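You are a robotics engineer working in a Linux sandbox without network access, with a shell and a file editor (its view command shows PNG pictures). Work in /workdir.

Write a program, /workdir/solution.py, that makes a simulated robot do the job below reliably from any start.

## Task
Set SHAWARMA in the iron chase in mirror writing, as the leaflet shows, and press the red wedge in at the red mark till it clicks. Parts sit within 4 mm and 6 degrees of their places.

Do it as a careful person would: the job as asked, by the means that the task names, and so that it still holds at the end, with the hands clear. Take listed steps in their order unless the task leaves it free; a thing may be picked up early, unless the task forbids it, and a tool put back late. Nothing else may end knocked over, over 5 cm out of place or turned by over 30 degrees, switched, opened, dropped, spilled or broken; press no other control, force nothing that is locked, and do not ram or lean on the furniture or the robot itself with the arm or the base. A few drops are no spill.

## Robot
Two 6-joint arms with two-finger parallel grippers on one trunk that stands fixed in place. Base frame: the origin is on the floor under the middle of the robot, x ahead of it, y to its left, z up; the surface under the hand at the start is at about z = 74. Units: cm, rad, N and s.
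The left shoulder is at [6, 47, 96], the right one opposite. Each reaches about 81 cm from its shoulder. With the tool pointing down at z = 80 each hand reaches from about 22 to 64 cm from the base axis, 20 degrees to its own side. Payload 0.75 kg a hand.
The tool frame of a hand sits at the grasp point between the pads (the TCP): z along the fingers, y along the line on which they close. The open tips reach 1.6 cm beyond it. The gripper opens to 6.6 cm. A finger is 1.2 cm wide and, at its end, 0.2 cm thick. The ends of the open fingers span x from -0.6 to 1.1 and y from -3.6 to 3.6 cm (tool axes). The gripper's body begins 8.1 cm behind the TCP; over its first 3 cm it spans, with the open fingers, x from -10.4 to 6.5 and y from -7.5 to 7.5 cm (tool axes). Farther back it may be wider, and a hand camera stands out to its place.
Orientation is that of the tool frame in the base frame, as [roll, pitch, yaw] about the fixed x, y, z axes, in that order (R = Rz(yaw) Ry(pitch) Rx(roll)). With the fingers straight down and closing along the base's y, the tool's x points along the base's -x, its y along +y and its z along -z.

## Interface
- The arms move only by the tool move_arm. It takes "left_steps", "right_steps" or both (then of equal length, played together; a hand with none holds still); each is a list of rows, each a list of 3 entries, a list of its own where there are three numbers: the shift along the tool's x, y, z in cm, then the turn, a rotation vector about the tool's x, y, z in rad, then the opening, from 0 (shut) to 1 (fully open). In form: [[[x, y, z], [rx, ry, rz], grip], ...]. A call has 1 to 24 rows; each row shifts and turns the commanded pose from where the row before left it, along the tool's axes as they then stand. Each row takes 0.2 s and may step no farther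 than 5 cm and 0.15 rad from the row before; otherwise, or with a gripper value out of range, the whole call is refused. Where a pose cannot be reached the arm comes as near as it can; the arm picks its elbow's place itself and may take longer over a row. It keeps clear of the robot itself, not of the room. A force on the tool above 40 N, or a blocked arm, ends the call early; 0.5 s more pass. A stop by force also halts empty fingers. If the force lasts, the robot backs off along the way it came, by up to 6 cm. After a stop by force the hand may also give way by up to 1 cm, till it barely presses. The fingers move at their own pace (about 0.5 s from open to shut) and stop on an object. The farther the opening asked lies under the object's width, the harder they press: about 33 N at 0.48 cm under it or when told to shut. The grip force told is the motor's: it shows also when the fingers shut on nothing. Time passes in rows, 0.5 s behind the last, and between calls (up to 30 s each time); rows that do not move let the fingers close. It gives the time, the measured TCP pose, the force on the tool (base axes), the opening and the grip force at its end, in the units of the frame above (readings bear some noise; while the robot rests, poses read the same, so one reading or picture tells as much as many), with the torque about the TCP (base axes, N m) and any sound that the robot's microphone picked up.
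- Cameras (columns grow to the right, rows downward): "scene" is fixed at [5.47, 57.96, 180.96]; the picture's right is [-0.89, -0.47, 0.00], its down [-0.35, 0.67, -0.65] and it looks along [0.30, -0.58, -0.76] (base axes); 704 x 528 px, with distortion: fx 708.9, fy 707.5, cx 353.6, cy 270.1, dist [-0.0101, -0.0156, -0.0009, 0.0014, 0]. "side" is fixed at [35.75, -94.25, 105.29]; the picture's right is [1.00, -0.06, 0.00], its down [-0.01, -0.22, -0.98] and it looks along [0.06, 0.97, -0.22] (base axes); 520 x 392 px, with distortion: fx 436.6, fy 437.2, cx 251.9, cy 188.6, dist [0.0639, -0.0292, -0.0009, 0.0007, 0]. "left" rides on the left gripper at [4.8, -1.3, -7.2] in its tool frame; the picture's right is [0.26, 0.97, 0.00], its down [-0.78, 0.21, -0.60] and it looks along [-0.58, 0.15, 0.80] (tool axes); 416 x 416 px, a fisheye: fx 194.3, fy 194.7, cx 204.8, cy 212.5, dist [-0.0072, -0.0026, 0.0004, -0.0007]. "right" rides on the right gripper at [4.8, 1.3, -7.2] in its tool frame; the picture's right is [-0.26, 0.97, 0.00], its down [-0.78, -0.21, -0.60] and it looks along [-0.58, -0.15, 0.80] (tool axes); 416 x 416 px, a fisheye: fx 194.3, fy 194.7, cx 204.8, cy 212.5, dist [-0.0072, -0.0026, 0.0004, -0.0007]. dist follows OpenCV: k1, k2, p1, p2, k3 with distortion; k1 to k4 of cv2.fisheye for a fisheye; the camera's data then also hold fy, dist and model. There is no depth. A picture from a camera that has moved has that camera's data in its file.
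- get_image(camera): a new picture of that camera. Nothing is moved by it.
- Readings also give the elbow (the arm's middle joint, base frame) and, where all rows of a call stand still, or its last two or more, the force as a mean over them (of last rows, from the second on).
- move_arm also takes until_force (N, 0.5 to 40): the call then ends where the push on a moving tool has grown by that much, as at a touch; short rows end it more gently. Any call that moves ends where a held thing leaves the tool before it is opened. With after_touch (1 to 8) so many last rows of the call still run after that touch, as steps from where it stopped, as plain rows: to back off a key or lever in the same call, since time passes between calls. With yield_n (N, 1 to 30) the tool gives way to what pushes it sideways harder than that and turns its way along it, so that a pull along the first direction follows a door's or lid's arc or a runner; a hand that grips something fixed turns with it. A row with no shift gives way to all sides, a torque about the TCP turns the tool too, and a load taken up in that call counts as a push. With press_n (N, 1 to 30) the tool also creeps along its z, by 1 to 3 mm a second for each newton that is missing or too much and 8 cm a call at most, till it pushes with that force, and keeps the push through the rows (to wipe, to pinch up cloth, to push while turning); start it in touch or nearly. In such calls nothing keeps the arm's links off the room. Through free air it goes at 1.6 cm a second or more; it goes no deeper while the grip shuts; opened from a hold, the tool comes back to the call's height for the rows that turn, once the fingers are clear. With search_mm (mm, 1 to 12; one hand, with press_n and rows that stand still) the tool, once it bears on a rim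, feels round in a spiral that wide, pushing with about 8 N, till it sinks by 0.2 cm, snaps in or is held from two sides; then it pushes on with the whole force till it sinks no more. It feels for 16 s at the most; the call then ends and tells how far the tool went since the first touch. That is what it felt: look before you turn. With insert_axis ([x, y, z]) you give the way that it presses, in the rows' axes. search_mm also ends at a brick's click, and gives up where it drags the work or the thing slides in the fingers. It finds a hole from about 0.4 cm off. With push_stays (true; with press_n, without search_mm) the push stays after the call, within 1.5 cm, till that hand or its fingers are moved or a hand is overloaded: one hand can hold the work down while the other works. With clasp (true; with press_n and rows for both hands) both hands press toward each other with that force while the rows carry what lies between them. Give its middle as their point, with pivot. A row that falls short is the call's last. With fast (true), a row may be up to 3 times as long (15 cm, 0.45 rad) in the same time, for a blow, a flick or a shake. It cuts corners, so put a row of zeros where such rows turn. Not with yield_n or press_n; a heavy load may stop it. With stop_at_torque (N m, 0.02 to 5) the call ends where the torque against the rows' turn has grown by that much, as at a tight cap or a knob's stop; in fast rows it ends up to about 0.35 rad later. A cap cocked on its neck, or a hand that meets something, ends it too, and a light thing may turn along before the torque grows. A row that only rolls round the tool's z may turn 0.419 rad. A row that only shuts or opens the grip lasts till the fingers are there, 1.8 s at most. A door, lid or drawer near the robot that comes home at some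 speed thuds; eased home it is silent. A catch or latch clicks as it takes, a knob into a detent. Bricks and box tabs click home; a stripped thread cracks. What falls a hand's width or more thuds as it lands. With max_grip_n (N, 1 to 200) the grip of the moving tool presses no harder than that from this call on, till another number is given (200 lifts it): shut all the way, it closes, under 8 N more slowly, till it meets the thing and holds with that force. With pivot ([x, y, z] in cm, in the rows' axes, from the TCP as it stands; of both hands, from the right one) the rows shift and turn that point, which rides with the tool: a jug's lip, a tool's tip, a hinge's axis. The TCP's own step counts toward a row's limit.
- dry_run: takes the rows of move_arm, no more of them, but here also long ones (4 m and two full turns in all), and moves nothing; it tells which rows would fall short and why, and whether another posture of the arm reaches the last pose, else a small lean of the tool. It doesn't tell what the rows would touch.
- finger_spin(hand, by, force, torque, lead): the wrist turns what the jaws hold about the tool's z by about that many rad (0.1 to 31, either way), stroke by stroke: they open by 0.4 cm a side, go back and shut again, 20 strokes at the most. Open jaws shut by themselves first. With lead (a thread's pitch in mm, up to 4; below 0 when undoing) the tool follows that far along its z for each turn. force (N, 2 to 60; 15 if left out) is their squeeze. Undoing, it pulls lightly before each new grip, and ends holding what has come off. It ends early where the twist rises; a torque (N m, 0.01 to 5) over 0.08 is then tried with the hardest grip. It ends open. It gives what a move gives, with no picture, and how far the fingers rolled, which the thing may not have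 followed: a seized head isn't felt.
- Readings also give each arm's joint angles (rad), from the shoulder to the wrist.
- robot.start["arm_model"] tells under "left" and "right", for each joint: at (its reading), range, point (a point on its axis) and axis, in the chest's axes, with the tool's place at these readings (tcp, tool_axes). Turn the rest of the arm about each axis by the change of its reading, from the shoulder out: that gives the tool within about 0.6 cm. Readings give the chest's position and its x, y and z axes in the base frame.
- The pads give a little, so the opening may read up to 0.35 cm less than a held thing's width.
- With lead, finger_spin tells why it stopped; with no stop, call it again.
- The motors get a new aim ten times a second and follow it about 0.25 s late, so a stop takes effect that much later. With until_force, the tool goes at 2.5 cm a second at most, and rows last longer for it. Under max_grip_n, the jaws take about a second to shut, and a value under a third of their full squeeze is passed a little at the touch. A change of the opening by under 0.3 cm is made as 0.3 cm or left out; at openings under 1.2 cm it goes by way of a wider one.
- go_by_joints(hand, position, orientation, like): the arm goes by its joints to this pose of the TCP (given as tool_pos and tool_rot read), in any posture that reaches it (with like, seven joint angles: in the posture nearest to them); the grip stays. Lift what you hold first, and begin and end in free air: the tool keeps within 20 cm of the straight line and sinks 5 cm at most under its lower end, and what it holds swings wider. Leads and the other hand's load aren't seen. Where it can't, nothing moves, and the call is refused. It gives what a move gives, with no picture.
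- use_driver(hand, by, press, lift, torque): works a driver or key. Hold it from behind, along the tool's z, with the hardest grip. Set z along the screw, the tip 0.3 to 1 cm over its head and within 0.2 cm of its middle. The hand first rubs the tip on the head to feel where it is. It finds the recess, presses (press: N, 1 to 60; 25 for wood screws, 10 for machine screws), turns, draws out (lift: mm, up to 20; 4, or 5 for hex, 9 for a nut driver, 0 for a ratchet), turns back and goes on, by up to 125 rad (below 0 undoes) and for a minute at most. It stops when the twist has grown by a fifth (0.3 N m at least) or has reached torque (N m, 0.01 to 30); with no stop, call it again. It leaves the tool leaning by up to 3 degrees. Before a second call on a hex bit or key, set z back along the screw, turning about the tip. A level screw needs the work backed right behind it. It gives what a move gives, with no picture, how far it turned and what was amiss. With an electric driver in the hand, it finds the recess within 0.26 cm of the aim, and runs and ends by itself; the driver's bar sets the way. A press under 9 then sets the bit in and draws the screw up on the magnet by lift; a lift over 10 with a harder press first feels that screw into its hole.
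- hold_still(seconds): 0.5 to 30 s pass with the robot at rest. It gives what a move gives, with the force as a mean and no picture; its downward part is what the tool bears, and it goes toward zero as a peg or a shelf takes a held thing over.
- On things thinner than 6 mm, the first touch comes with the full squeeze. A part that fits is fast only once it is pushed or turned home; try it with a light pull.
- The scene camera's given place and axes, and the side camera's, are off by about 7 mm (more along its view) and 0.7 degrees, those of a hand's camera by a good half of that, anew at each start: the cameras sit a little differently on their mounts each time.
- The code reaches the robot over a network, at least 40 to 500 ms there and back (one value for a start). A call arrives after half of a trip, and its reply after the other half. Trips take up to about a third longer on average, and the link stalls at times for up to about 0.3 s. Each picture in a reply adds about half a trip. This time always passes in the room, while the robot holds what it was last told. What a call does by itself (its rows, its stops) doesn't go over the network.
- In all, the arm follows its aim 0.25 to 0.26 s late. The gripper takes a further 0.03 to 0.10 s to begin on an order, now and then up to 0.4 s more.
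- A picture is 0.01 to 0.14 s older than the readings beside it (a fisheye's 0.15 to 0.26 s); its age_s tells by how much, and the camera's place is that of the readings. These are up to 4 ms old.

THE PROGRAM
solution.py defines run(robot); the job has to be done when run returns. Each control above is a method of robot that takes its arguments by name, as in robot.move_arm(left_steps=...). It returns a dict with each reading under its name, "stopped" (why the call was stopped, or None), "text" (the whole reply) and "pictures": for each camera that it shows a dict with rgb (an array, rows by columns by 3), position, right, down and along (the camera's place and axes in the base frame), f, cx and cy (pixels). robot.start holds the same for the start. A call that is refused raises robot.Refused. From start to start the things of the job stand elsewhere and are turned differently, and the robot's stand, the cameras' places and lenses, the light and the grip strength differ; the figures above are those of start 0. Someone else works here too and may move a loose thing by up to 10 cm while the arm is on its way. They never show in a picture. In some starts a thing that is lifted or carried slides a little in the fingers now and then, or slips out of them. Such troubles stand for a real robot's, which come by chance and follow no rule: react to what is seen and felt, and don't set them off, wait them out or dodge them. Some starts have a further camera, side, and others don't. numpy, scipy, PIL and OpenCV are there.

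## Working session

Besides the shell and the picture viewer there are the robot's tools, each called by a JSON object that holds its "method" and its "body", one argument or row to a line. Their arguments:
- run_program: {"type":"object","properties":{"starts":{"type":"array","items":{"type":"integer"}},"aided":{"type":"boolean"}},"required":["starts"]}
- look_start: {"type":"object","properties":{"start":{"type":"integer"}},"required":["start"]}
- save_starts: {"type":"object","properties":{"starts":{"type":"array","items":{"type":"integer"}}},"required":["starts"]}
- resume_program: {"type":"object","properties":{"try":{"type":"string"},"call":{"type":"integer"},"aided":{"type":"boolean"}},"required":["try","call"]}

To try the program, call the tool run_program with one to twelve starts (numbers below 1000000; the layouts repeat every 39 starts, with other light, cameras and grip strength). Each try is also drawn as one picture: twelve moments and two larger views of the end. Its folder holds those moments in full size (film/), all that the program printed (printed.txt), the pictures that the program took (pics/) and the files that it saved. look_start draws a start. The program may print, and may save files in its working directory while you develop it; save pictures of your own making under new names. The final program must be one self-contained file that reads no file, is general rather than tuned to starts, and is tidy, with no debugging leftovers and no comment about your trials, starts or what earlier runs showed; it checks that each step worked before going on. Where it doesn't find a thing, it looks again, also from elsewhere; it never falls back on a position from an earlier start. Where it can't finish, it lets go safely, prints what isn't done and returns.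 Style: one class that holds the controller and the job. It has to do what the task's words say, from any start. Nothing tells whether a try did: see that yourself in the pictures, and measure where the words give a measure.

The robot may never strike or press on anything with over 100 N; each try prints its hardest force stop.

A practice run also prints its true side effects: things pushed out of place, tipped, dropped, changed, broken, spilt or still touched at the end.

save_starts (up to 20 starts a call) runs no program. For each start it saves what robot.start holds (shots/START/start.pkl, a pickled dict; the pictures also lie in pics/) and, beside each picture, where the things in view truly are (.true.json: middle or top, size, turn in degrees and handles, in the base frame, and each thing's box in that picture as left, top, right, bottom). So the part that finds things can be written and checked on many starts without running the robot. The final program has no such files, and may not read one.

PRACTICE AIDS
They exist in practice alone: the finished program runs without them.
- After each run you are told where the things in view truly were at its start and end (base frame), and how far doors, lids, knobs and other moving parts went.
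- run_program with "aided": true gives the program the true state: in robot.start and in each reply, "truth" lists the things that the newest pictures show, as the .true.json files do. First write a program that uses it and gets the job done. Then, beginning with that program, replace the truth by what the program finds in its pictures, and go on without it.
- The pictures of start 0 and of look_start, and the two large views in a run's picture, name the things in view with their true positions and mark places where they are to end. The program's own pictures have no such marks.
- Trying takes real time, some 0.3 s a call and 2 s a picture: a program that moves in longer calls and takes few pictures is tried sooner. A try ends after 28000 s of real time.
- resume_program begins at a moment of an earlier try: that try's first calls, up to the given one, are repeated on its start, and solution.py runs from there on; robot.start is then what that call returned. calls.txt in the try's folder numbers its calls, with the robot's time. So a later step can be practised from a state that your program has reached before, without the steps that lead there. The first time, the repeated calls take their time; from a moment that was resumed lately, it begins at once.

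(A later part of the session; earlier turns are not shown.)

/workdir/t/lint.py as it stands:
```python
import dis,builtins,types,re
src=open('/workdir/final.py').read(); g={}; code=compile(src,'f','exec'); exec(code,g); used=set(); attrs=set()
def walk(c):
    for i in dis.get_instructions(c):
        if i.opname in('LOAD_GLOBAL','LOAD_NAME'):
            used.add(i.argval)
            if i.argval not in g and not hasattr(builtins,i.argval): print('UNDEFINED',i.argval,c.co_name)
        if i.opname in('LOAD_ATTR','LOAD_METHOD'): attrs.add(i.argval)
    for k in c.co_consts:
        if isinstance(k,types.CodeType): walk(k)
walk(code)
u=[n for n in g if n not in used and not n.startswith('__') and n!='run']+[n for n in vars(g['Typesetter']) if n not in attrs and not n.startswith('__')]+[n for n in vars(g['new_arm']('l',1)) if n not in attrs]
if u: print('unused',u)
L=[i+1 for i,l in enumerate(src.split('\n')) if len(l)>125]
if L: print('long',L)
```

```bash
cd /workdir && ls && ls t | head -100 && wc -l src/* && cat build.sh
```

```text
build.sh
exp
final.py
pics
runs
shots
solution.py
src
start0
summ.py
t
v
b1.py
b2.py
b3.py
b4.py
b5.py
c1.py
c2.py
close_010_start5.pkl
close_012_start0.pkl
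close_012_start3.pkl
close_015_start0.pkl
close_015_start26.pkl
close_015_start27.pkl
close_015_start34.pkl
close_015_start37.pkl
close_015_start9.pkl
close_016_start10.pkl
close_016_start14.pkl
close_016_start2.pkl
close_016_start31.pkl
close_016_start36.pkl
close_016_start6.pkl
close_018_start15.pkl
close_018_start21.pkl
close_018_start22.pkl
close_018_start27.pkl
close_018_start4.pkl
close_018_start8.pkl
close_019_start26.pkl
close_019_start28.pkl
close_019_start29.pkl
close_019_start3.pkl
close_019_start31.pkl
close_019_start32.pkl
close_019_start35.pkl
close_019_start37.pkl
d1.py
d2.py
d3.py
d4.py
e4.py
e5.py
ed.py
g1.py
h1.py
h2.py
h3.py
holds.pkl
lag.py
lag2.py
lint.py
mkresume.py
p1.py
pv.py
r1.py
r2.py
r3.py
r4.py
r5.py
r6.py
r7.py
r8.py
replay.py
state_010_start3_395.b64
tp.py
views_015_start0.pkl
views_015_start26.pkl
views_015_start27.pkl
views_015_start34.pkl
views_015_start37.pkl
views_015_start9.pkl
views_016_start10.pkl
views_016_start14.pkl
views_016_start2.pkl
views_016_start31.pkl
views_016_start36.pkl
views_016_start6.pkl
views_018_start15.pkl
views_018_start21.pkl
views_018_start22.pkl
views_018_start27.pkl
views_018_start4.pkl
views_018_start8.pkl
views_019_start26.pkl
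views_019_start28.pkl
views_019_start29.pkl
views_019_start3.pkl
views_019_start31.pkl
views_019_start32.pkl
views_019_start35.pkl
views_019_start37.pkl
w1.py
w2.py
w3.py
w4.py
w5.py
w6.py
wedge.pkl
  129 src/1_geo.py
  471 src/2_see.py
  196 src/3_arm.py
  586 src/4_job.py
   74 src/9_dev.py
 1456 total
#!/bin/bash
cd /workdir; cat src/1_geo.py src/2_see.py src/3_arm.py src/4_job.py > final.py
if [ "$1" = final ]; then cp final.py solution.py; else cat final.py src/9_dev.py $1 > solution.py; fi
python -c "import ast;ast.parse(open('/workdir/solution.py').read())"; wc -l final.py
python t/lint.py
```

```bash
cd /workdir && cat src/1_geo.py src/2_see.py
```

```text
"""Sets SHAWARMA in the iron chase and locks it with the red wedge.

Places are in the kit's frame (cm, rad): its origin lies on the board under the middle of the chase,
y runs along the channel toward the red mark, and z is up. Each hand picture is fitted to the edges of
board and chase, which also teaches each arm how its true pose differs from its readings.
"""
from functools import lru_cache
from itertools import product
from types import SimpleNamespace as Record

import cv2
import numpy as np
from scipy.spatial import ConvexHull
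from scipy.spatial.transform import Rotation

WORD = "SHAWARMA"
WEDGE, BLANKS = "wedge", {"narrow block": 2.15, "middling block": 2.6, "wide block": 3.2}
WIDTH = {"S": 2.0, "H": 2.4, "A": 2.6, "W": 3.4, "R": 2.2, "M": 3.0, "E": 1.8, "N": 2.8, WEDGE: 1.6, **BLANKS}
LENGTH, BODY, RELIEF = 3.6, 2.15, 0.15
WEDGE_BODY = np.array([[0.39, 1.62, 0.0], [0.8, 1.8, 0.72], [0.8, 1.8, 2.19]])
WEDGE_KNOB = np.array([[0.55, 1.35, 1.9], [0.55, 1.35, 3.8]])
BOARD = np.array([[-20.0, -31.0, -1.2], [14.0, 31.0, 0.0]])
CHASE = np.array([[-3.73, -13.09, 0.0], [3.73, 13.09, 2.23]])
CHANNEL = np.array([[-1.88, -11.37, 1.2], [1.88, 11.37, 2.3]])
MARK = np.array([[-1.43, 11.70, 2.22], [1.43, 12.78, 2.24]])
TABLE, FLOOR, RIM = BOARD[0, 2], CHANNEL[0, 2], CHANNEL[1, 2]
TABLE_HEIGHT = 74.0

UPPER_ARM, FOREARM, HAND = np.array([5.955, 0.0, 30.0]), 30.0, 19.974
JOINT_RANGE = np.array([[-3.05, -1.81, 0.04, -3.05, -1.83, -3.05], [3.05, 1.22, 3.10, 3.05, 2.19, 3.05]])
FINGER = ([[0.82, 0, 1.6], [0.82, 0.2, 1.6], [-0.15, 0, 1.6], [-0.15, 0.2, 1.6],
           [-2.7, 0.7, -5.4], [-2.7, 2.6, -5.4], [2, 2.6, -4], [2, 0.55, -4]],
          [[x, y, z] for x, z in ((2, -4), (2.75, -4.4), (2.95, -5), (2.4, -6.2), (-2.7, -5.4)) for y in (0.6, 2.9)])
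X, Y, Z = np.eye(3)


# Poses and kinematics

def turn(axis, angle):
    """Rotations about coordinate axis 0, 1 or 2."""
    i, j = (axis + 1) % 3, (axis + 2) % 3
    R = np.zeros(np.shape(angle) + (3, 3))
    R[..., axis, axis] = 1
    R[..., i, i] = R[..., j, j] = np.cos(angle)
    R[..., j, i], R[..., i, j] = np.sin(angle), -np.sin(angle)
    return R


def pose(R=np.eye(3), p=(0, 0, 0)):
    T = np.zeros(np.broadcast_shapes(R.shape[:-2], np.shape(p)[:-1]) + (4, 4))
    T[..., :3, :3], T[..., :3, 3], T[..., 3, 3] = R, p, 1
    return T


def shift(p):
    return pose(p=p)


def inverse(T):
    R = np.swapaxes(T[..., :3, :3], -1, -2)
    return pose(R, -(R @ T[..., :3, 3:])[..., 0])


def carry(T, points):
    """Points (n by 3) under one pose or a stack of poses."""
    return np.asarray(points) @ np.swapaxes(T[..., :3, :3], -1, -2) + T[..., None, :3, 3]


def from_twist(twist):
    return pose(Rotation.from_rotvec(twist[3:]).as_matrix(), twist[:3])


def twist_between(A, B):
    """Shift and rotation vector, in the axes of A, that lead to B."""
    D = inverse(A) @ B
    return np.r_[D[:3, 3], Rotation.from_matrix(D[:3, :3]).as_rotvec()]


def norm(v):
    return np.linalg.norm(v, axis=-1)


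def unit(v):
    return v / (norm(v)[..., None] + 1e-12)


def corners(box):
    return np.array(list(product(*np.transpose(box))), float)


def square(count, step):
    """A level grid of points, count steps to each side of the origin."""
    x, y = np.meshgrid(*[np.arange(-count, count + 1) * step] * 2)
    return np.dstack([x, y, 0 * x])


def heading(v):
    return np.arctan2(v[..., 1], v[..., 0])


def links(q):
    """The tool's pose from the shoulder, and each joint's axis and a point on it."""
    waist = turn(2, q[..., 0])
    upper = waist @ turn(1, q[..., 1])
    fore = upper @ turn(1, q[..., 2] - np.pi / 2) @ turn(0, q[..., 3])
    R = fore @ turn(1, q[..., 4]) @ turn(0, q[..., 5]) @ turn(1, np.pi / 2)
    elbow = upper @ UPPER_ARM
    wrist = elbow + FOREARM * fore[..., 0]
    axes = np.array([waist[..., 2], waist[..., 1], waist[..., 1], fore[..., 0], fore[..., 1], R[..., 2]])
    return pose(R, wrist + HAND * R[..., 2]), axes, np.array([0 * elbow, 0 * elbow, elbow, wrist, wrist, wrist])


def levers(q):
    """How the tool point moves with each joint (6 by 3)."""
    tool, axes, points = links(q)
    return np.cross(axes, tool[:3, 3] - points)


def solve_joints(T):
    """Joint angles for tool poses given from the shoulder; the arm is straight where it falls short."""
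    wrist = T[..., :3, 3] - HAND * T[..., :3, 2]
    reach, upper = norm(wrist), norm(UPPER_ARM)
    rise = np.arcsin(wrist[..., 2] / reach)
    at_shoulder = np.arccos(np.clip((upper ** 2 + reach ** 2 - FOREARM ** 2) / (2 * upper * reach), -1, 1))
    dip = np.arccos(np.clip((FOREARM ** 2 + reach ** 2 - upper ** 2) / (2 * FOREARM * reach), -1, 1)) - rise
    shoulder = np.arctan2(UPPER_ARM[2], UPPER_ARM[0]) - rise - at_shoulder
    M = turn(1, -dip) @ turn(2, -heading(wrist)) @ T[..., :3, :3] @ turn(1, -np.pi / 2)
    return np.stack([heading(wrist), shoulder, dip - shoulder + np.pi / 2, np.arctan2(M[..., 1, 0], -M[..., 2, 0]),
                     np.arccos(np.clip(M[..., 0, 0], -1, 1)), np.arctan2(M[..., 0, 1], M[..., 0, 2])], -1)


# Shapes. An edge sample holds its point, its direction, the normals of the faces that meet there and
# its tint: weights on the log colours by which the inside exceeds the outside.

DARK, PALE, WARM = (-0.6, -0.9, -0.3), (0.6, 1.2, 0.3), (2.5, -2.5, 0.0)
GREY, RED = (-2.0, 0.0, 2.0), (1.8, -1.8, 0.0)
HALF_S = [(-0.38, 0.98), (-0.25, 1.1), (0, 1.17), (0.3, 1.05), (0.47, 0.8), (0.5, 0.5), (0.38, 0.2), (0.15, 0.04)]
STROKES = {
    "S": [HALF_S + [(-x, -y) for x, y in HALF_S[::-1]]],
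    "H": [[(-0.78, -1.4), (-0.78, 1.4)], [(0.78, -1.4), (0.78, 1.4)], [(-0.78, 0), (0.78, 0)]],
    "A": [[(-0.87, -1.4), (0, 1.4), (0.87, -1.4)], [(-0.6, -0.6), (0.6, -0.6)]],
    "W": [[(-1.28, 1.4), (-0.6, -1.35), (0, 0.93), (0.6, -1.35), (1.28, 1.4)]],
    "R": [[(0.65, -1.4), (0.65, 1.4)], [(-0.03, -0.1), (-0.6, -1.4)],
          [(0.65, 1.18), (0, 1.18), (-0.33, 1.08), (-0.54, 0.84), (-0.6, 0.56), (-0.54, 0.28), (-0.33, 0.04),
           (0, -0.06), (0.65, -0.06)]],
    "M": [[(-1.05, -1.4), (-1.05, 1.4), (0, -0.68), (1.05, 1.4), (1.05, -1.4)]],
    "E": [[(0.42, -1.4), (0.42, 1.4)], [(0.4, 1.18), (-0.43, 1.18)], [(0.4, 0), (-0.3, 0)],
          [(0.4, -1.18), (-0.43, -1.18)]],
    "N": [[(-0.95, 1.4), (-0.95, -1.4), (0.95, 1.4), (0.95, -1.4)]],
}
FACE_SCALE = 50
SURE, LEGIBLE = 0.8, 0.42


def solid(vertices, step, tint):
    """A convex solid: its vertices, its planes and samples of its edges."""
    vertices = np.array(vertices, float)
    planes = np.unique(ConvexHull(vertices).equations.round(5) + 0.0, axis=0)
    touching = abs(vertices @ planes[:, :3].T + planes[:, 3]) < 1e-3
    edges = []
    for i, j in zip(*np.triu_indices(len(planes), 1)):
        ends = vertices[touching[:, i] & touching[:, j]]
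        if len(ends) == 2:
            first, second = planes[i, :3], planes[j, :3]
            points = np.linspace(*ends, 2 * max(1, int(norm(ends[1] - ends[0]) / step)) + 1)[1::2]
            edges += [[point, unit(np.cross(first, second)), first, second, tint] for point in points]
    return Record(vertices=vertices, planes=[planes], edges=np.array(edges), one_colour=False)


def union(*solids, one_colour=False):
    return Record(vertices=np.vstack([s.vertices for s in solids]), planes=sum((s.planes for s in solids), []),
                  edges=np.vstack([s.edges for s in solids]), one_colour=one_colour)


def chase_shape(T=pose()):
    return union(solid(carry(T, corners(CHASE)), 0.45, GREY), solid(carry(T, corners(MARK)), 0.5, RED))


def kit_shape(chase):
    return union(solid(corners(BOARD), 1.0, WARM), chase_shape(chase))


@lru_cache
def type_face(letter):
    """A picture of a block's face that is 1 on the mirrored letter."""
    face = np.zeros((4 * FACE_SCALE + 1,) * 2, np.uint8)
    for stroke in STROKES[letter]:
        cv2.polylines(face, [np.int32(np.round((np.array(stroke) + 2) * FACE_SCALE))], False, 1, int(0.44 * FACE_SCALE))
    face[abs(np.arange(len(face)) / FACE_SCALE - 2) > 1.4] = 0
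    return face


def face_pattern(letter, points, blur):
    """The ink at points of a block's face, and which of the points lie on the face."""
    ink = sample(cv2.GaussianBlur(np.float32(type_face(letter)), None, blur * FACE_SCALE), (points + 2) * FACE_SCALE)
    return ink, (abs(points) < half_size(letter)[:2] - 0.05).all(-1)


def half_size(kind):
    """Half the size of a part's body. A part's frame lies in the middle of it, y along its length."""
    return np.array([WIDTH[kind], LENGTH, BODY]) / 2


@lru_cache
def part_shape(kind):
    half = half_size(kind)
    if kind == WEDGE:
        sides = corners([[-1, -1, 1], [1, 1, 1]])[::2, None]
        return union(*(solid(np.vstack(sides * piece) - half * Z, 0.25, RED) for piece in (WEDGE_BODY, WEDGE_KNOB)),
                     one_colour=True)
    shape = solid(corners([-half, half]), 0.3, WARM)
    rim = [[point, np.cross(face, a + b), face, -face, PALE] for point, _, a, b, _ in shape.edges for face in (a, b)]
    if kind in STROKES:
        slope = np.gradient(cv2.GaussianBlur(np.float32(type_face(kind)), None, 3))
        for contour in cv2.findContours(type_face(kind), cv2.RETR_LIST, cv2.CHAIN_APPROX_NONE)[0]:
            for u, v in contour[::9, 0]:
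                out = -unit(np.array([slope[1][v, u], slope[0][v, u], 0]))
                foot = np.array([u / FACE_SCALE - 2, v / FACE_SCALE - 2, half[2]])
                rim += [[foot + RELIEF * Z, np.cross(Z, out), Z, out, DARK], [foot, np.cross(Z, out), out, -Z, DARK]]
    shape.edges = np.vstack([shape.edges, rim])
    return shape


def finger_shape(opening):
    """The four long edges of the fingers that the hand's camera sees against the room."""
    edges = []
    for side in (-1, 1):
        for ends in ([[1.422, 1.432, -1.246], [0.894, 0.360, 1.315]], [[-0.368, 0.065, 0.957], [-2.398, 0.628, -4.607]]):
            a, b = (np.array(ends) + Y * opening / 2) * [1, side, 1]
            edges += [[point, side * unit(b - a), -Z, Z, DARK] for point in np.linspace(a, b, 18)]
    return Record(planes=[], edges=np.array(edges))


def outline(shape, eye):
    """Points, directions and tints of the edges that show from the eye."""
    point, along, first, second, tint = shape.edges.transpose(1, 0, 2)
    ray = eye - point
    front = (ray * first).sum(1) > 0
    shown = front != ((ray * second).sum(1) > 0)
    for planes in shape.planes:
        rate = ray @ planes[:, :3].T + 1e-9
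        crossing = -(point @ planes[:, :3].T + planes[:, 3] + 0.02) / rate
        entry = np.where(rate < 0, crossing, -1 if shape.one_colour else 0).max(1)
        shown &= entry >= np.where(rate > 0, crossing, 1).min(1)
    return point[shown], np.where(front[:, None], along, -along)[shown], tint[shown]


# Pictures

def make_view(picture):
    axes = Rotation.from_matrix(np.c_[picture["right"], picture["down"], picture["along"]]).as_matrix()
    view = Record(image=np.float32(picture["rgb"]), pose=pose(axes, picture["position"]), dist=picture["dist"],
                  focal=np.array([picture["f"], picture["fy"]]), centre=np.array([picture["cx"], picture["cy"]]))
    rows, columns = np.indices(view.image.shape[:2])
    inside = np.hypot(columns - view.centre[0], rows - view.centre[1]) < 0.485 * len(rows)
    view.clear = np.float32(inside & (rows < 0.875 * len(rows)))
    return view


def project(view, points):
    local = (points - view.pose[:3, 3]) @ view.pose[:3, :3]
    radius = np.hypot(local[..., 0], local[..., 1]) + 1e-9
    angle = np.arctan2(radius, local[..., 2])
    bent = angle * np.polyval([*view.dist[3::-1], 1], np.minimum(angle, 1.4) ** 2)
    return local[..., :2] * (bent / radius)[..., None] * view.focal + view.centre


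def sample(image, pixels):
    grid = np.float32(pixels).reshape(len(pixels), -1, 2)
    return cv2.remap(image, grid, None, cv2.INTER_LINEAR).reshape(np.shape(pixels)[:-1] + image.shape[2:])


def shows(view, points):
    return sample(view.clear, project(view, points)) > 0.99


def cover(view, vertices):
    """Marks what a convex solid hides in a view."""
    shares = np.linspace(0, 1, 5)[:, None, None, None]
    points = (shares * vertices[:, None] + (1 - shares) * vertices).reshape(-1, 3)
    hull = cv2.convexHull(np.int32(project(view, points).round()))
    cv2.fillConvexPoly(view.clear, hull, 0)
    cv2.polylines(view.clear, [hull], True, 0, 6)


def from_above(view, height, middle, radius, scale):
    """A level plane as the view shows it: colours, where they are valid, and the points."""
    points = square(int(radius * scale), 1 / scale) + [middle[0], middle[1], height]
    pixels = project(view, points)
    return sample(view.image, pixels), sample(view.clear, pixels) > 0.99, points


def hues(colours):
    """Log ratios of red to green and of green to blue."""
    logs = np.log(colours + 4)
    return logs[..., 0] - logs[..., 1], logs[..., 1] - logs[..., 2]


def find_edges(view, points, along, tint, reach, lenience=0.0):
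    """For each edge point the best edge across it: pixel, normal and weight. Lenience lets other tints count."""
    pixels = project(view, points)
    tangent = unit(project(view, points + 0.01 * along) - pixels)
    normal = tangent[:, ::-1] * [-1, 1]
    steps = np.arange(-reach - 4, reach + 5)
    lines = pixels[:, None] + normal[:, None] * steps[:, None]
    profile = sum(sample(view.image, lines + k * tangent[:, None]) for k in (-1, 0, 1)) / 3
    inner, outer = (profile[:, 1:-7] + profile[:, 2:-6]) / 2, (profile[:, 6:-2] + profile[:, 7:-1]) / 2
    slope = norm(profile[:, 4:-2] - profile[:, 2:-4])
    before, here, after = slope[:, :-2], slope[:, 1:-1], slope[:, 2:]
    fitting = np.clip(2 * (np.log((inner + 6) / (outer + 6)) * tint[:, None]).sum(2) - 0.7, lenience, 1)
    score = fitting * here / (20 + (inner + outer).mean(2) / 2) * (here >= before) * (here > after)
    score *= np.exp(-0.5 * (steps[4:-4] / reach) ** 2) * sample(view.clear, lines[:, 4:-4])
    best = np.arange(len(points)), score.argmax(1)
    fine = 0.5 * (before - after)[best] / ((before - 2 * here + after)[best] - 1e-6)
    offset = steps[4:-4][best[1]] + np.clip(fine, -0.5, 0.5)
    return pixels + normal * offset[:, None], normal, np.clip(score[best] / 0.15, 0, 1) * (score[best] > 0.03)


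def align(views, shape, guess, spread, reaches, lenience=0.0):
    """Fits a shape's pose to the edges in the views. Spread is the guess's covariance, in its own axes.

    The fit tells how many distinct bits of edge it has found, and what share of its outline they support.
    """
    prior = np.linalg.inv(spread)
    fit = Record(pose=guess, weight=prior, found=0, support=0.0)
    for reach in reaches:
        tolerance, matches = 0.3 + 0.3 * reach, []
        for view in views:
            points, along, tint = outline(shape, (inverse(fit.pose) @ view.pose)[:3, 3])
            seen = shows(view, carry(fit.pose, points)) if len(points) else []
            if np.any(seen):
                points, along, tint = points[seen], along[seen] @ fit.pose[:3, :3].T, tint[seen]
                edges = find_edges(view, carry(fit.pose, points), along, tint, reach, lenience)
                matches.append((view, points, *edges))
        for _ in range(3):
            fit.weight, pull, hits, fit.found = prior, prior @ twist_between(fit.pose, guess), [False], 0
            for view, points, pixels, normal, weight in matches:
                nudged = carry(fit.pose, points + 1e-3 * np.array([0 * X, X, Y, Z])[:, None])
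                miss = ((pixels - project(view, nudged)) * normal).sum(2)
                slope = (miss[0] - miss[1:]).T / 1e-3
                J = np.c_[slope, np.cross(points, slope)]
                trust = weight / (tolerance + miss[0] ** 2 / tolerance) ** 2
                fit.weight, pull = fit.weight + J.T @ (J * trust[:, None]), pull + J.T @ (trust * miss[0])
                hit = (weight > 0.2) & (abs(miss[0]) < 1.2)
                hits += list(hit)
                fit.found += len(set(map(tuple, pixels[hit] // 3)))
            fit.pose = fit.pose @ from_twist(np.linalg.solve(fit.weight, pull))
            fit.support = np.mean(hits)
    return fit


def spread_of(*sigmas):
    return np.diag(np.square(sigmas))


def match_plan(evidence, points, plan, yaws):
    """The level pose at which a plan of weighted rectangles agrees best with the evidence, and how well."""
    step = points[0, 1, 0] - points[0, 0, 0]
    size = int(max(norm(np.abs(box).max(0)) for box, _ in plan) / step) + 1
    padded = np.pad(np.float32(evidence), size)
    results = []
    for yaw in yaws:
        template = np.zeros((2 * size + 1,) * 2, np.float32)
        for box, weight in plan:
            outline_ = corners(box)[[0, 1, 3, 2]] @ turn(2, yaw)[:2, :2].T / step + size
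            cv2.fillConvexPoly(template, np.int32(outline_.round()), weight)
        _, score, _, (u, v) = cv2.minMaxLoc(cv2.matchTemplate(padded, template, cv2.TM_CCORR))
        results.append((pose(turn(2, yaw), points[v, u]), score / abs(template).sum()))
    return max(results, key=lambda result: result[1])


def locate_kit(view):
    """The kit's rough pose in the frame of the view's pose, from the brown board round the grey chase."""
    colours, valid, points = from_above(view, TABLE_HEIGHT - TABLE, view.pose[:2, 3], 60, 2)
    brown = np.clip((hues(colours)[0] - 0.12) / 0.08, -1, 1) * valid
    plan = [(BOARD[:, :2] + [[-3], [3]], -1), (BOARD[:, :2], 0.5), (CHASE[:, :2], -2)]
    return match_plan(brown, points, plan, np.arange(-0.7, 0.71, 0.05))[0]


def locate_chase(view):
    """The rough pose of the grey chase on the brown board."""
    colours, valid, points = from_above(view, RIM, (0, 0), 32, 3)
    grey = np.clip((0.12 - hues(colours)[0]) / 0.08, -1, 1) * valid * within(BOARD, points, -2)
    plan = [(CHASE[:, :2] + [[-2], [2]], -0.6), (CHASE[:, :2], 1), (CHANNEL[:, :2], 0)]
    return shift(-RIM * Z) @ match_plan(grey, points, plan, np.arange(-0.7, 0.71, 0.04))[0]


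def locate_leaflet(view):
    """The pose of the middle of the leaflet's lower edge, where green table turns into white paper."""
    colours, valid, points = from_above(view, TABLE, (25, 0), 45, 3)
    u, v = hues(colours)
    paper = np.clip((u - 0.35 * v + 0.12) / 0.06, -1, 1) * (u < 0.12) * valid * (points[..., 0] > BOARD[1, 0])
    plan = [(np.array([[-2, -23], [3, 23]]), -1), (np.array([[0, -21], [3, 21]]), 0.7)]
    return match_plan(paper, points, plan, np.arange(-0.3, 0.31, 0.025))


# Parts

def within(box, points, margin=0.0):
    """Whether points lie over a box."""
    return ((points[..., :2] > box[0, :2] - margin) & (points[..., :2] < box[1, :2] + margin)).all(-1)


def ground(point):
    """The height of what a part over this point would stand on."""
    return next((top for box, top in ((CHANNEL, FLOOR), (CHASE, RIM), (BOARD, 0.0)) if within(box, point)), TABLE)


def settled(kind, T):
    """The nearest pose in which the part lies flat on what is under it."""
    axis = abs(T[2, :3]).argmax()
    up = T[:3, axis] * np.sign(T[2, axis])
    R = Rotation.from_rotvec(unit(np.cross(up, Z)) * np.arccos(min(up[2], 1))).as_matrix() @ T[:3, :3]
    return pose(R, [*T[:2, 3], ground(T[:3, 3]) - (part_shape(kind).vertices @ R[2]).min()])


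def woodiness(colours):
    """High on bare wood and low on ink, in glare and in shadow."""
    return np.log(colours + 6) @ np.float32([1, 0, -0.5])


def likeness(views, letter, T):
    """How much a block's face is like its letter, up to 1, in the views that show it; else None."""
    points = square(15, 0.12).reshape(-1, 3) + Z * (BODY + RELIEF) / 2
    ink, on_face = face_pattern(letter, points[:, :2], 0.07)
    scores = []
    for view in views:
        seen, facing = on_face & shows(view, carry(T, points)), unit((inverse(T) @ view.pose)[:3, 3] - Z * BODY / 2)[2]
        if seen.sum() > 0.7 * on_face.sum() and facing > LEGIBLE:
            both = np.c_[woodiness(sample(view.image, project(view, carry(T, points[seen])))), -ink[seen]]
            shading = points[seen] @ np.linalg.lstsq(points[seen], both, rcond=None)[0]
            scores.append((np.dot(*unit((both - shading).T)), facing))
    return np.average([s for s, _ in scores], weights=[w for _, w in scores]) if scores else None


def track(views, kind, guess, spread=spread_of(0.5, 0.5, 0.5, 0.15, 0.15, 0.15)):
    """The part as it fits the views best near the guess, flat if that fits as well. A score over SURE confirms it."""
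    shape, scale = part_shape(kind), views[-1].focal[0] / norm(guess[:3, 3] - views[-1].pose[:3, 3])
    play = scale * np.sqrt(spread[:3, :3].max())
    fit = free = align(views, shape, guess, spread, [int(share * play) + 2 for share in (0.7, 0.35, 0.15, 0)])
    level = settled(kind, free.pose)
    off, upward = twist_between(free.pose, level), abs(level[2, :3]) > 0.7
    if norm(off[:3]) < 0.8 and norm(off[3:]) < 0.27:
        spread = spread_of(*np.where(upward, 0.06, 0.5), *np.where(upward, 0.15, 0.005))
        flat = align(views, shape, level, spread, (int(0.3 * scale) + 2, 3, 2, 2))
        if flat.found > 0.85 * free.found and abs(flat.pose[2, 3] - level[2, 3]) < 0.35:
            fit = flat
    support = align(views, shape, fit.pose, spread_of(*[0.1] * 3, *[0.02] * 3), (3, 2), lenience=0.2).support
    reading = likeness(views, kind, fit.pose) if kind in STROKES else None
    score = 1.12 * support if reading is None else reading
    return Record(kind=kind, pose=fit.pose, score=score, support=support, read=reading is not None, scale=scale,
                  flat=fit is not free, likely=score > SURE or score > 0.6 and support > 0.53, examined=False)


def merit(part):
    return part.score + 0.5 * min(part.support, 0.75) + 0.04 * part.flat - (part.kind in BLANKS)


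def best_of(parts):
    return max((p for p in parts if p.score > SURE and p.read == (p.kind in STROKES)), key=merit, default=None)


def ink_spots(colours, valid, points):
    """The middles of dark strokes on bright wood."""
    green = cv2.GaussianBlur(colours[..., 1], None, 0.7)
    disc = cv2.getStructuringElement(cv2.MORPH_ELLIPSE, (13, 13))
    around = cv2.morphologyEx(green, cv2.MORPH_CLOSE, disc)
    u, v = hues(colours)
    wood = cv2.blur(np.float32((v > 0.15) & (u > -0.04) | (green > 235)), (13, 13))
    ink = np.clip((0.72 - green / (around + 1)) * 5, 0, 1) * valid * (wood > 0.12) * (u < 0.4)
    density = cv2.GaussianBlur(np.float32(ink), None, 8)
    spots = []
    for row, column in np.argwhere((density == cv2.dilate(density, np.ones((21, 21)))) & (density > 0.13)):
        window = np.s_[max(row - 28, 0):row + 29, max(column - 28, 0):column + 29]
        spot = points[row, column]
        for _ in range(2):
            weight = ink[window] * (norm(points[window] - spot) < 2.1)
            spot = np.tensordot(weight, points[window]) / weight.sum()
        spots.append(spot)
    return spots


@lru_cache
def letter_bank():
    """Every letter at every turn as a small pattern, with the mask of its face."""
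    spins = np.arange(36) * np.pi / 18
    points = square(12, 0.2).reshape(-1, 3) @ turn(2, spins)
    ink, masks = map(np.vstack, zip(*(face_pattern(letter, points[..., :2], 0.13) for letter in STROKES)))
    patterns = unit(masks * ((ink * masks).sum(1, keepdims=True) / masks.sum(1, keepdims=True) - ink))
    return list(product(STROKES, spins)), np.float32(patterns.T), np.float32(masks.T)


def read_letter(views, spot):
    """The block, flat, leaning or on its side, whose letter the last view shows toward the spot; or None."""
    view, (names, patterns, masks) = views[-1], letter_bank()
    eye, guesses = view.pose[:3, 3], []
    light = cv2.GaussianBlur(woodiness(view.image), None, 0.1 * view.focal[0] / norm(spot - eye))
    for tilt, ways, rise in ((0, 1, BODY), (0.5, 6, 2.6), (1.05, 8, 2.0), (np.pi / 2, 16, 1.2)):
        middle = spot + (eye - spot) * (ground(spot) + rise - spot[2]) / (eye - spot)[2]
        for R in turn(2, np.arange(ways) * 2 * np.pi / ways) @ turn(1, tilt):
            if R[:, 2] @ unit(eye - spot) > 0.3:
                patch = sample(light, project(view, square(17, 0.2) @ R.T + middle))
                windows = np.lib.stride_tricks.sliding_window_view(patch - patch.mean(), (25, 25)).reshape(121, -1)
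                variation = windows ** 2 @ masks - (windows @ masks) ** 2 / masks.sum(0)
                scores = windows @ patterns / np.sqrt(variation + 1e-3 * masks.sum(0))
                for first in range(0, len(names), 36):
                    at, i = np.unravel_index(scores[:, first:first + 36].argmax(), (121, 36))
                    letter, spin = names[first + i]
                    on_plane = pose(turn(2, spin), square(5, 0.2).reshape(-1, 3)[at] - Z * (BODY + RELIEF) / 2)
                    guesses.append((scores[at, first + i] - 0.03 * tilt, letter, pose(R, middle) @ on_plane))
    guesses.sort(key=lambda guess: -guess[0])
    return best_of(track(views, letter, T) for score, letter, T in guesses[:6] if score > max(0.62, guesses[0][0] - 0.12))


def patches(mask, points):
    """The outlines of those patches in a mask, seen from above at 10 px a cm, that have a part's size."""
    mask = cv2.morphologyEx(np.uint8(mask), cv2.MORPH_OPEN, np.ones((7, 7)))
    contours = cv2.findContours(mask, cv2.RETR_EXTERNAL, cv2.CHAIN_APPROX_SIMPLE)[0]
    return [points[c[:, 0, 1], c[:, 0, 0]] for c in contours
            if 300 < cv2.contourArea(c) < 2500 and cv2.minEnclosingCircle(c)[1] < 42]


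def red_patches(colours, valid, points):
    u, v = hues(colours)
    return patches((u - 0.6 * v > 0.22) & valid & ~within(MARK, points, 0.3), points)


def pale_patches(colours, valid, points, eye):
    """Bare wood: warm on the green table, or brighter than the board around it."""
    u, v = hues(colours)
    green = cv2.GaussianBlur(colours[..., 1], None, 1)
    bright = green > 1.22 * cv2.morphologyEx(green, cv2.MORPH_OPEN, np.ones((49, 49)))
    on_board = within(BOARD, eye + (points - eye) * eye[2] / (eye[2] - points[..., 2:]), 0.5)
    return patches(valid & (u > -0.03) & (u < 0.4) & ((v > 0.15) | (green > 235)) & (bright | ~on_board), points)


def fit_patch(views, kinds, patch):
    """The part of one of these kinds whose silhouette the last view shows as the patch; or None."""
    eye, guesses = views[-1].pose[:3, 3], []
    ways = turn(2, np.arange(24) * np.pi / 12)
    tips = [turn(1, a) @ turn(0, b) for a in np.arange(6) * np.pi / 8 for b in (0, 0.4, np.pi / 2)]
    turns = (ways[:, None] @ np.array(tips)).reshape(-1, 3, 3)
    extent = (patch @ ways[:, :, 0].T).max(0)
    for kind in kinds:
        vertices = part_shape(kind).vertices @ turns.transpose(0, 2, 1)
        middle = patch.mean(0) * [1, 1, 0] + (ground(patch.mean(0)) - vertices[..., 2].min(1))[:, None] * Z
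        for _ in range(3):
            rays = vertices + middle[:, None] - eye
            miss = extent - ((eye + rays * (patch[0, 2] - eye[2]) / rays[..., 2:]) @ ways[:, :, 0].T).max(1)
            middle = middle + miss @ ways[:, :, 0] / 12
        errors = norm(miss) - 0.15 * (abs(turns[:, 2]).max(1) > 0.999)
        guesses += [(errors[i], kind, pose(turns[i], middle[i])) for i in np.argsort(errors)[:16 // len(kinds)]]
    return best_of(track(views, kind, T) for error, kind, T in guesses if error < 1.6)


def ways_to_be(block, kind):
    """The poses in which a block of this kind would fill the same room as this block."""
    turns = Rotation.create_group("O").as_matrix()
    return block.pose @ pose(turns[abs(abs(turns) @ half_size(kind) - half_size(block.kind)).max(1) < 0.21])


def read_block(views, block):
    """A blank block as the letter that one of its faces shows, however dimly, or else as it is."""
    return best_of(track(views, letter, T) for letter in STROKES for T in ways_to_be(block, letter)
                   if (likeness(views, letter, T) or 0) > 0.25) or block


def find_parts(views, blanks, near=None):
    """The parts that the last view shows, fitted to all the views. Blanks are blocks whose letter is hidden."""
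    eye = views[-1].pose[:3, 3]
    middle, radius = eye, min(1.4 * (eye[2] - BODY), 32)
    if near is not None:
        middle, radius = eye + (near - eye) * (BODY - eye[2]) / (near - eye)[2], 7
    colours, valid, points = from_above(views[-1], BODY, middle, radius, 10)
    valid &= within(BOARD, points, 14)
    parts = [read_letter(views, spot) for spot in ink_spots(colours, valid, points)]
    parts += [fit_patch(views, [WEDGE], patch) for patch in red_patches(colours, valid, points)]
    parts = sorted(filter(None, parts), key=merit, reverse=True)
    for patch in pale_patches(colours, valid, points, eye) if blanks else []:
        if all(norm(patch.mean(0) - part.pose[:3, 3]) > 3 for part in parts):
            parts += [read_block(views, block) for block in [fit_patch(views, BLANKS, patch)] if block]
    return [part for i, part in enumerate(parts) if all(apart(part, other) > 1.6 for other in parts[:i])]


def identify(views, part):
    """What these views show where the part was; or None. A block that stays blank has its letter on a side not seen."""
    again = track(views, part.kind, part.pose)
    finds = [read_block(views, again) if part.kind in BLANKS else again]
    for i in range(len(views)):
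        finds += find_parts(views[i:] + views[:i], True, part.pose[:3, 3])
    found = best_of(other for other in finds if apart(part, other) < 2.5)
    if found and found.kind in BLANKS:
        eyes = unit(np.array([view.pose[:3, 3] for view in views]) - found.pose[:3, 3])
        unseen = [T for T in ways_to_be(found, found.kind) if (eyes @ T[:3, 2]).max() < LEGIBLE + 0.1]
        found.pose = max(unseen, key=lambda T: T[2, 2], default=found.pose)
    return found


def apart(part, other):
    return norm(part.pose[:3, 3] - other.pose[:3, 3])
```

```bash
cd /workdir && cat src/3_arm.py
```

```text
# Arms. An arm's record holds its readings, its last command and what is known of its errors: where its
# shoulder is (base), joint offsets, sag for each cm of lever, and the tool's own offset.

LAG_MIDDLE = np.array([[0, 1.75, 5.5, 0, -0.3, 0], [0, 0.456, 0, 0.4, 0.4, 0]]) / 1000
LAG_FRICTION = np.array([[2.5, 8.35, 6.5, 4, 3.5, 3.2], [0, 0.225, 0, 0, 0, 0]]) / 1000
ARM_SPREAD = spread_of(2.5, 2.5, 0.6, 0.02, 0.02, 0.06, *[0.035] * 6, *[3e-4] * 6, *[0.15] * 3, *[0.01] * 3)
ARM_DRIFT = spread_of(*[0] * 18, *[0.02] * 3, *[0.0012] * 3)
COMPLIANCE = 0.01 / np.array([100, 157, 200, 40, 40, 20])
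DEAD_BAND = np.array([0.6, 1.5, 1.5, 2, 2, 4]) / 1000
REACH = 59.0
DOWN = turn(1, np.pi)
TIP = np.array([0.33, 0, 1.6])
FULL_OPENING, PLAY = 6.6, 1.1


def new_arm(name, side):
    shoulder = shift([6.0, 47.0 * side, 96.0])
    return Record(name=name, side=side, shoulder=shoulder, base=shoulder, offset=np.zeros(6), sag=np.zeros(6),
                  tool=pose(), spread=ARM_SPREAD, mount=None, q=None, seen_at=np.zeros(6), opening=None,
                  aim=None, grip=1.0, parked=False, trim=np.zeros((2, 6)), held=None, hold=None)


def bent(arm, q):
    return q + arm.offset + arm.sag * levers(q)[:, 2]


def tool_pose(arm, q=None):
    """Where the tool truly is at these joint readings, or now."""
    return arm.base @ links(bent(arm, arm.q if q is None else q))[0] @ arm.tool


def joints_for(arm, T):
    """The joint readings at which the tool truly has this pose."""
    true = solve_joints(inverse(arm.base) @ T @ inverse(arm.tool))
    return true - arm.offset - arm.sag * levers(true - arm.offset)[:, 2]


def command(arm, q, way):
    """The pose to command so that the joints, moving this way or at rest, come to q despite weight and friction."""
    lever = -levers(q)[:, 2]
    friction = LAG_FRICTION[0] + LAG_FRICTION[1] * abs(lever)
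    trim = (arm.trim[0] * (1 + way) + arm.trim[1] * (1 - way)) / 2
    return arm.shoulder @ links(q - LAG_MIDDLE[0] - LAG_MIDDLE[1] * lever + way * friction - trim)[0]


def adjoint(T):
    R = T[:3, :3]
    return np.block([[R, np.cross(np.eye(3), T[:3, 3]) @ R], [0 * R, R]])


def register(arm, view, kit):
    """Fits the view to the kit's edges and corrects the arm's errors by it. Tells how many edge points agree."""
    _, axes, points = links(bent(arm, arm.q))
    joints = adjoint(arm.base) @ np.c_[np.cross(points, axes), axes].T
    tool = tool_pose(arm)
    effect = np.c_[np.eye(6), joints, joints * levers(arm.q)[:, 2], adjoint(tool)]
    arm.spread, arm.seen_at = arm.spread + ARM_DRIFT * min(1, 0.2 + norm(arm.q - arm.seen_at)), arm.q
    spread = effect @ arm.spread @ effect.T
    view.pose = tool @ arm.mount
    fit = align([view], kit, pose(), spread, (6, 3, 2))
    if fit.support < 0.85:
        wider = align([view], kit, pose(), spread, (24, 16, 10, 6, 3, 2))
        fit = wider if wider.found > fit.found + 8 else fit
    if fit.support < 0.45:
        return 0
    gain = arm.spread @ effect.T @ np.linalg.inv(spread)
    change = gain @ twist_between(fit.pose, pose())
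    arm.spread = arm.spread - gain @ (spread - np.linalg.inv(fit.weight)) @ gain.T
    arm.base, arm.tool = from_twist(change[:6]) @ arm.base, arm.tool @ from_twist(change[18:])
    arm.offset, arm.sag = arm.offset + change[6:12], arm.sag + change[12:18]
    arm.base = from_twist(twist_between(inverse(tool) @ fit.pose, inverse(tool_pose(arm)))) @ arm.base
    view.pose = tool_pose(arm) @ arm.mount
    return fit.found


def stretch(arm, tools):
    """The way from the shoulder to the wrist."""
    return tools[..., :3, 3] - HAND * tools[..., :3, 2] - arm.base[:3, 3]


def raised(arm, T, height):
    """The pose lifted to at least this height, and drawn in as far as the arm's length asks."""
    T = shift(Z * max(0, height - T[2, 3])) @ T
    way = stretch(arm, T)
    return shift(-unit(way * [1, 1, 0]) * max(0, norm(way) - REACH)) @ T


def line(start, end, step):
    """Joint angles that take the tool along a straight line, easing in and out."""
    a, b = links(start)[0][:3, 3], links(end)[0][:3, 3]
    count = int(1.5 * max(norm(b - a) / step, norm(end - start) / 0.13)) + 2
    shares = (1 - np.cos(np.pi * np.arange(1, count + 1) / count)) / 2
    path = [start + share * (end - start) for share in shares]
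    exact = solve_joints(np.array([pose(links(q)[0][:3, :3], a + share * (b - a)) for q, share in zip(path, shares)]))
    return list(np.clip(path + (exact - path + np.pi) % (2 * np.pi) - np.pi, *JOINT_RANGE))


def rows_to(start, aims, grip):
    """Rows of move_arm that lead through these commanded poses."""
    rows = []
    for aim in aims:
        step = twist_between(start, aim)
        count = int(max(norm(step[:3]) / 4.9, norm(step[3:]) / 0.148)) + 1
        rows += [[Rotation.from_rotvec(-step[3:] * i / count).apply(step[:3] / count).tolist(),
                  (step[3:] / count).tolist(), grip] for i in range(count)]
        start = aim
    return rows


# Room to move

MAP_SCALE, MAP_CORNER, MAP_SIZE = 5, np.array([-60.0, -90.0]), (900, 600)
LEAFLET_SLOPE, LEAFLET_HALF, LEAFLET_HEIGHT = 1.98, 21.5, 27.0
MANNERS = [Record(back=back, roll=roll, cost=cost) for back, roll, cost in (
    (0.15, 0, 0), (0.5, 0, 4), (0.75, 0, 12), (0.3, 0.3, 16), (0.3, -0.3, 16), (0.3, 0.5, 24), (0.3, -0.5, 24))]
PLATFORM = np.array([[-30.0, -62.0, 0.0], [18.0, 62.0, 84.0]])


def hand_points(opening):
    """Points on the fingers and points on the rest of the hand, in the tool's frame."""
    lower, upper = np.array(FINGER[0][:4]), np.array(FINGER[0])[[7, 6, 4, 5]]
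    finger = np.vstack([lower + share * (upper - lower) for share in (0, 0.15, 0.35, 0.65, 1)]) + Y * opening / 2
    body = [[-10.4, 2.6, -9.4], [-7, 2.6, -8.1], [-3, 7.5, -8.1], [3, 7.5, -8.1], [6.5, 3.2, -7.2], [6.5, 0, -7.2],
            [-10.4, 0, -9.4], [3, 2.9 + opening / 2, -5], [-10.4, 2.6, -14], [5, 5, -20], [-5, 5, -20]]
    return [np.vstack([points, points * np.array([1, -1, 1])]) for points in (finger, body)]


def height_map(parts, chase, leaflet, robot_frame):
    """The height of all that is in the way, as it is and widened by a margin."""
    def paint(vertices):
        mask = np.zeros(MAP_SIZE, np.uint8)
        cv2.fillConvexPoly(mask, cv2.convexHull(np.int32(((vertices[:, :2] - MAP_CORNER) * MAP_SCALE).round())), 1)
        heights[mask > 0] = np.maximum(heights[mask > 0], vertices[:, 2].max())

    cells = np.dstack(np.indices(MAP_SIZE)[::-1]) / MAP_SCALE + MAP_CORNER
    depth, across = np.moveaxis((cells - leaflet[:2, 3]) @ leaflet[:2, :2], -1, 0)
    heights = np.float32(TABLE + np.clip(depth * LEAFLET_SLOPE, 0, LEAFLET_HEIGHT) * (abs(across) < LEAFLET_HALF))
    for vertices in (corners(BOARD), carry(chase, corners(CHASE)), carry(robot_frame, corners(PLATFORM))):
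        paint(vertices)
    for part in parts:
        paint(carry(part.pose, part_shape(part.kind).vertices) + RELIEF * Z)
    return [cv2.dilate(heights, cv2.getStructuringElement(cv2.MORPH_ELLIPSE, (size, size))) for size in (3, 7, 15)]


def headroom(heights, tools, points):
    """How high the lowest of the tool's points is over what lies under it."""
    points = carry(tools, points)
    cells = np.clip(((points[..., :2] - MAP_CORNER) * MAP_SCALE).round().astype(int), 0, np.array(MAP_SIZE[::-1]) - 1)
    return (points[..., 2] - heights[cells[..., 1], cells[..., 0]]).min(-1)


def near_robot(arm, q, opening):
    """Whether the hand, going by these joint readings, is where the robot keeps it off its own platform."""
    points = carry(arm.shoulder @ links(q)[0], np.vstack(hand_points(opening)))
    return (points < PLATFORM[1] + [0.7, np.inf, 1.5]).all(-1).any(-1)


def effort(arm, tools, opening, room):
    """How awkward each of these tool poses is; infinite where it is out of reach or touches something."""
    cost = np.full(tools.shape[:-2], np.inf)
    near = (tools[..., 2, 2] < -0.6) & (norm(stretch(arm, tools)) < REACH)
    tools = tools[near]
    q = solve_joints(inverse(arm.base) @ tools @ inverse(arm.tool)) - arm.offset
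    slack = np.minimum(q - JOINT_RANGE[0], JOINT_RANGE[1] - q).min(-1)
    fingers, body = hand_points(opening)
    free = (headroom(room[0], tools, fingers) > 0.1) & (headroom(room[1], tools, body) > 0.6)
    free &= (slack > 0.1) & (q[:, 4] > 0.35) & ~near_robot(arm, q, opening)
    tight = 2 * (headroom(room[1], tools, fingers) < 0.1) + 2 * (headroom(room[2], tools, body) < 1.5)
    strain = np.interp(norm(stretch(arm, tools)), [53, 55, 56.5, REACH], [0, 0.2, 1, 9])
    lean = np.arccos(-tools[:, 2, 2].clip(-1))
    cost[near] = np.where(free, strain + (lean / 0.55) ** 2 + tight + (slack < 0.25), np.inf)
    return cost


@lru_cache
def grasps(kind, back, roll=0.0):
    """Tool poses in a part's frame by closing axis (x, y), angle round it and side; the tips end back from its middle."""
    turns = np.array([[[turn(2, onto) @ turn(1, angle) @ turn(2, side) @ turn(0, roll) for side in (0, np.pi)]
                       for angle in np.arange(72) * np.pi / 36] for onto in (np.pi / 2, 0)])
    return pose(turns, Z * (0.15 if kind == WEDGE else 0)) @ shift(-TIP - back * Z)


def grasp_efforts(arms, kind, poses, room, manner=MANNERS[0]):
    """The effort of each grasp on a part, by arm, pose of the part, closing axis, angle and side."""
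    tools = np.array(poses)[:, None, None, None] @ grasps(kind, manner.back, manner.roll)
    return np.array([np.stack([effort(arm, tools[:, axis], 2 * half_size(kind)[axis] + PLAY, room) + 0.5 * (axis == 0)
                               for axis in (0, 1)], 1) for arm in arms]) + manner.cost


def leaning(yaws):
    """Turns of a tool that points down or leans any way."""
    leans = [turn(2, way) @ turn(1, tilt) @ turn(2, -way)
             for tilt in np.arange(1, 9) * 0.1 for way in np.arange(16) * np.pi / 8]
    return np.array([lean @ turn(2, yaw) @ DOWN for lean in [np.eye(3)] + leans for yaw in yaws])
```

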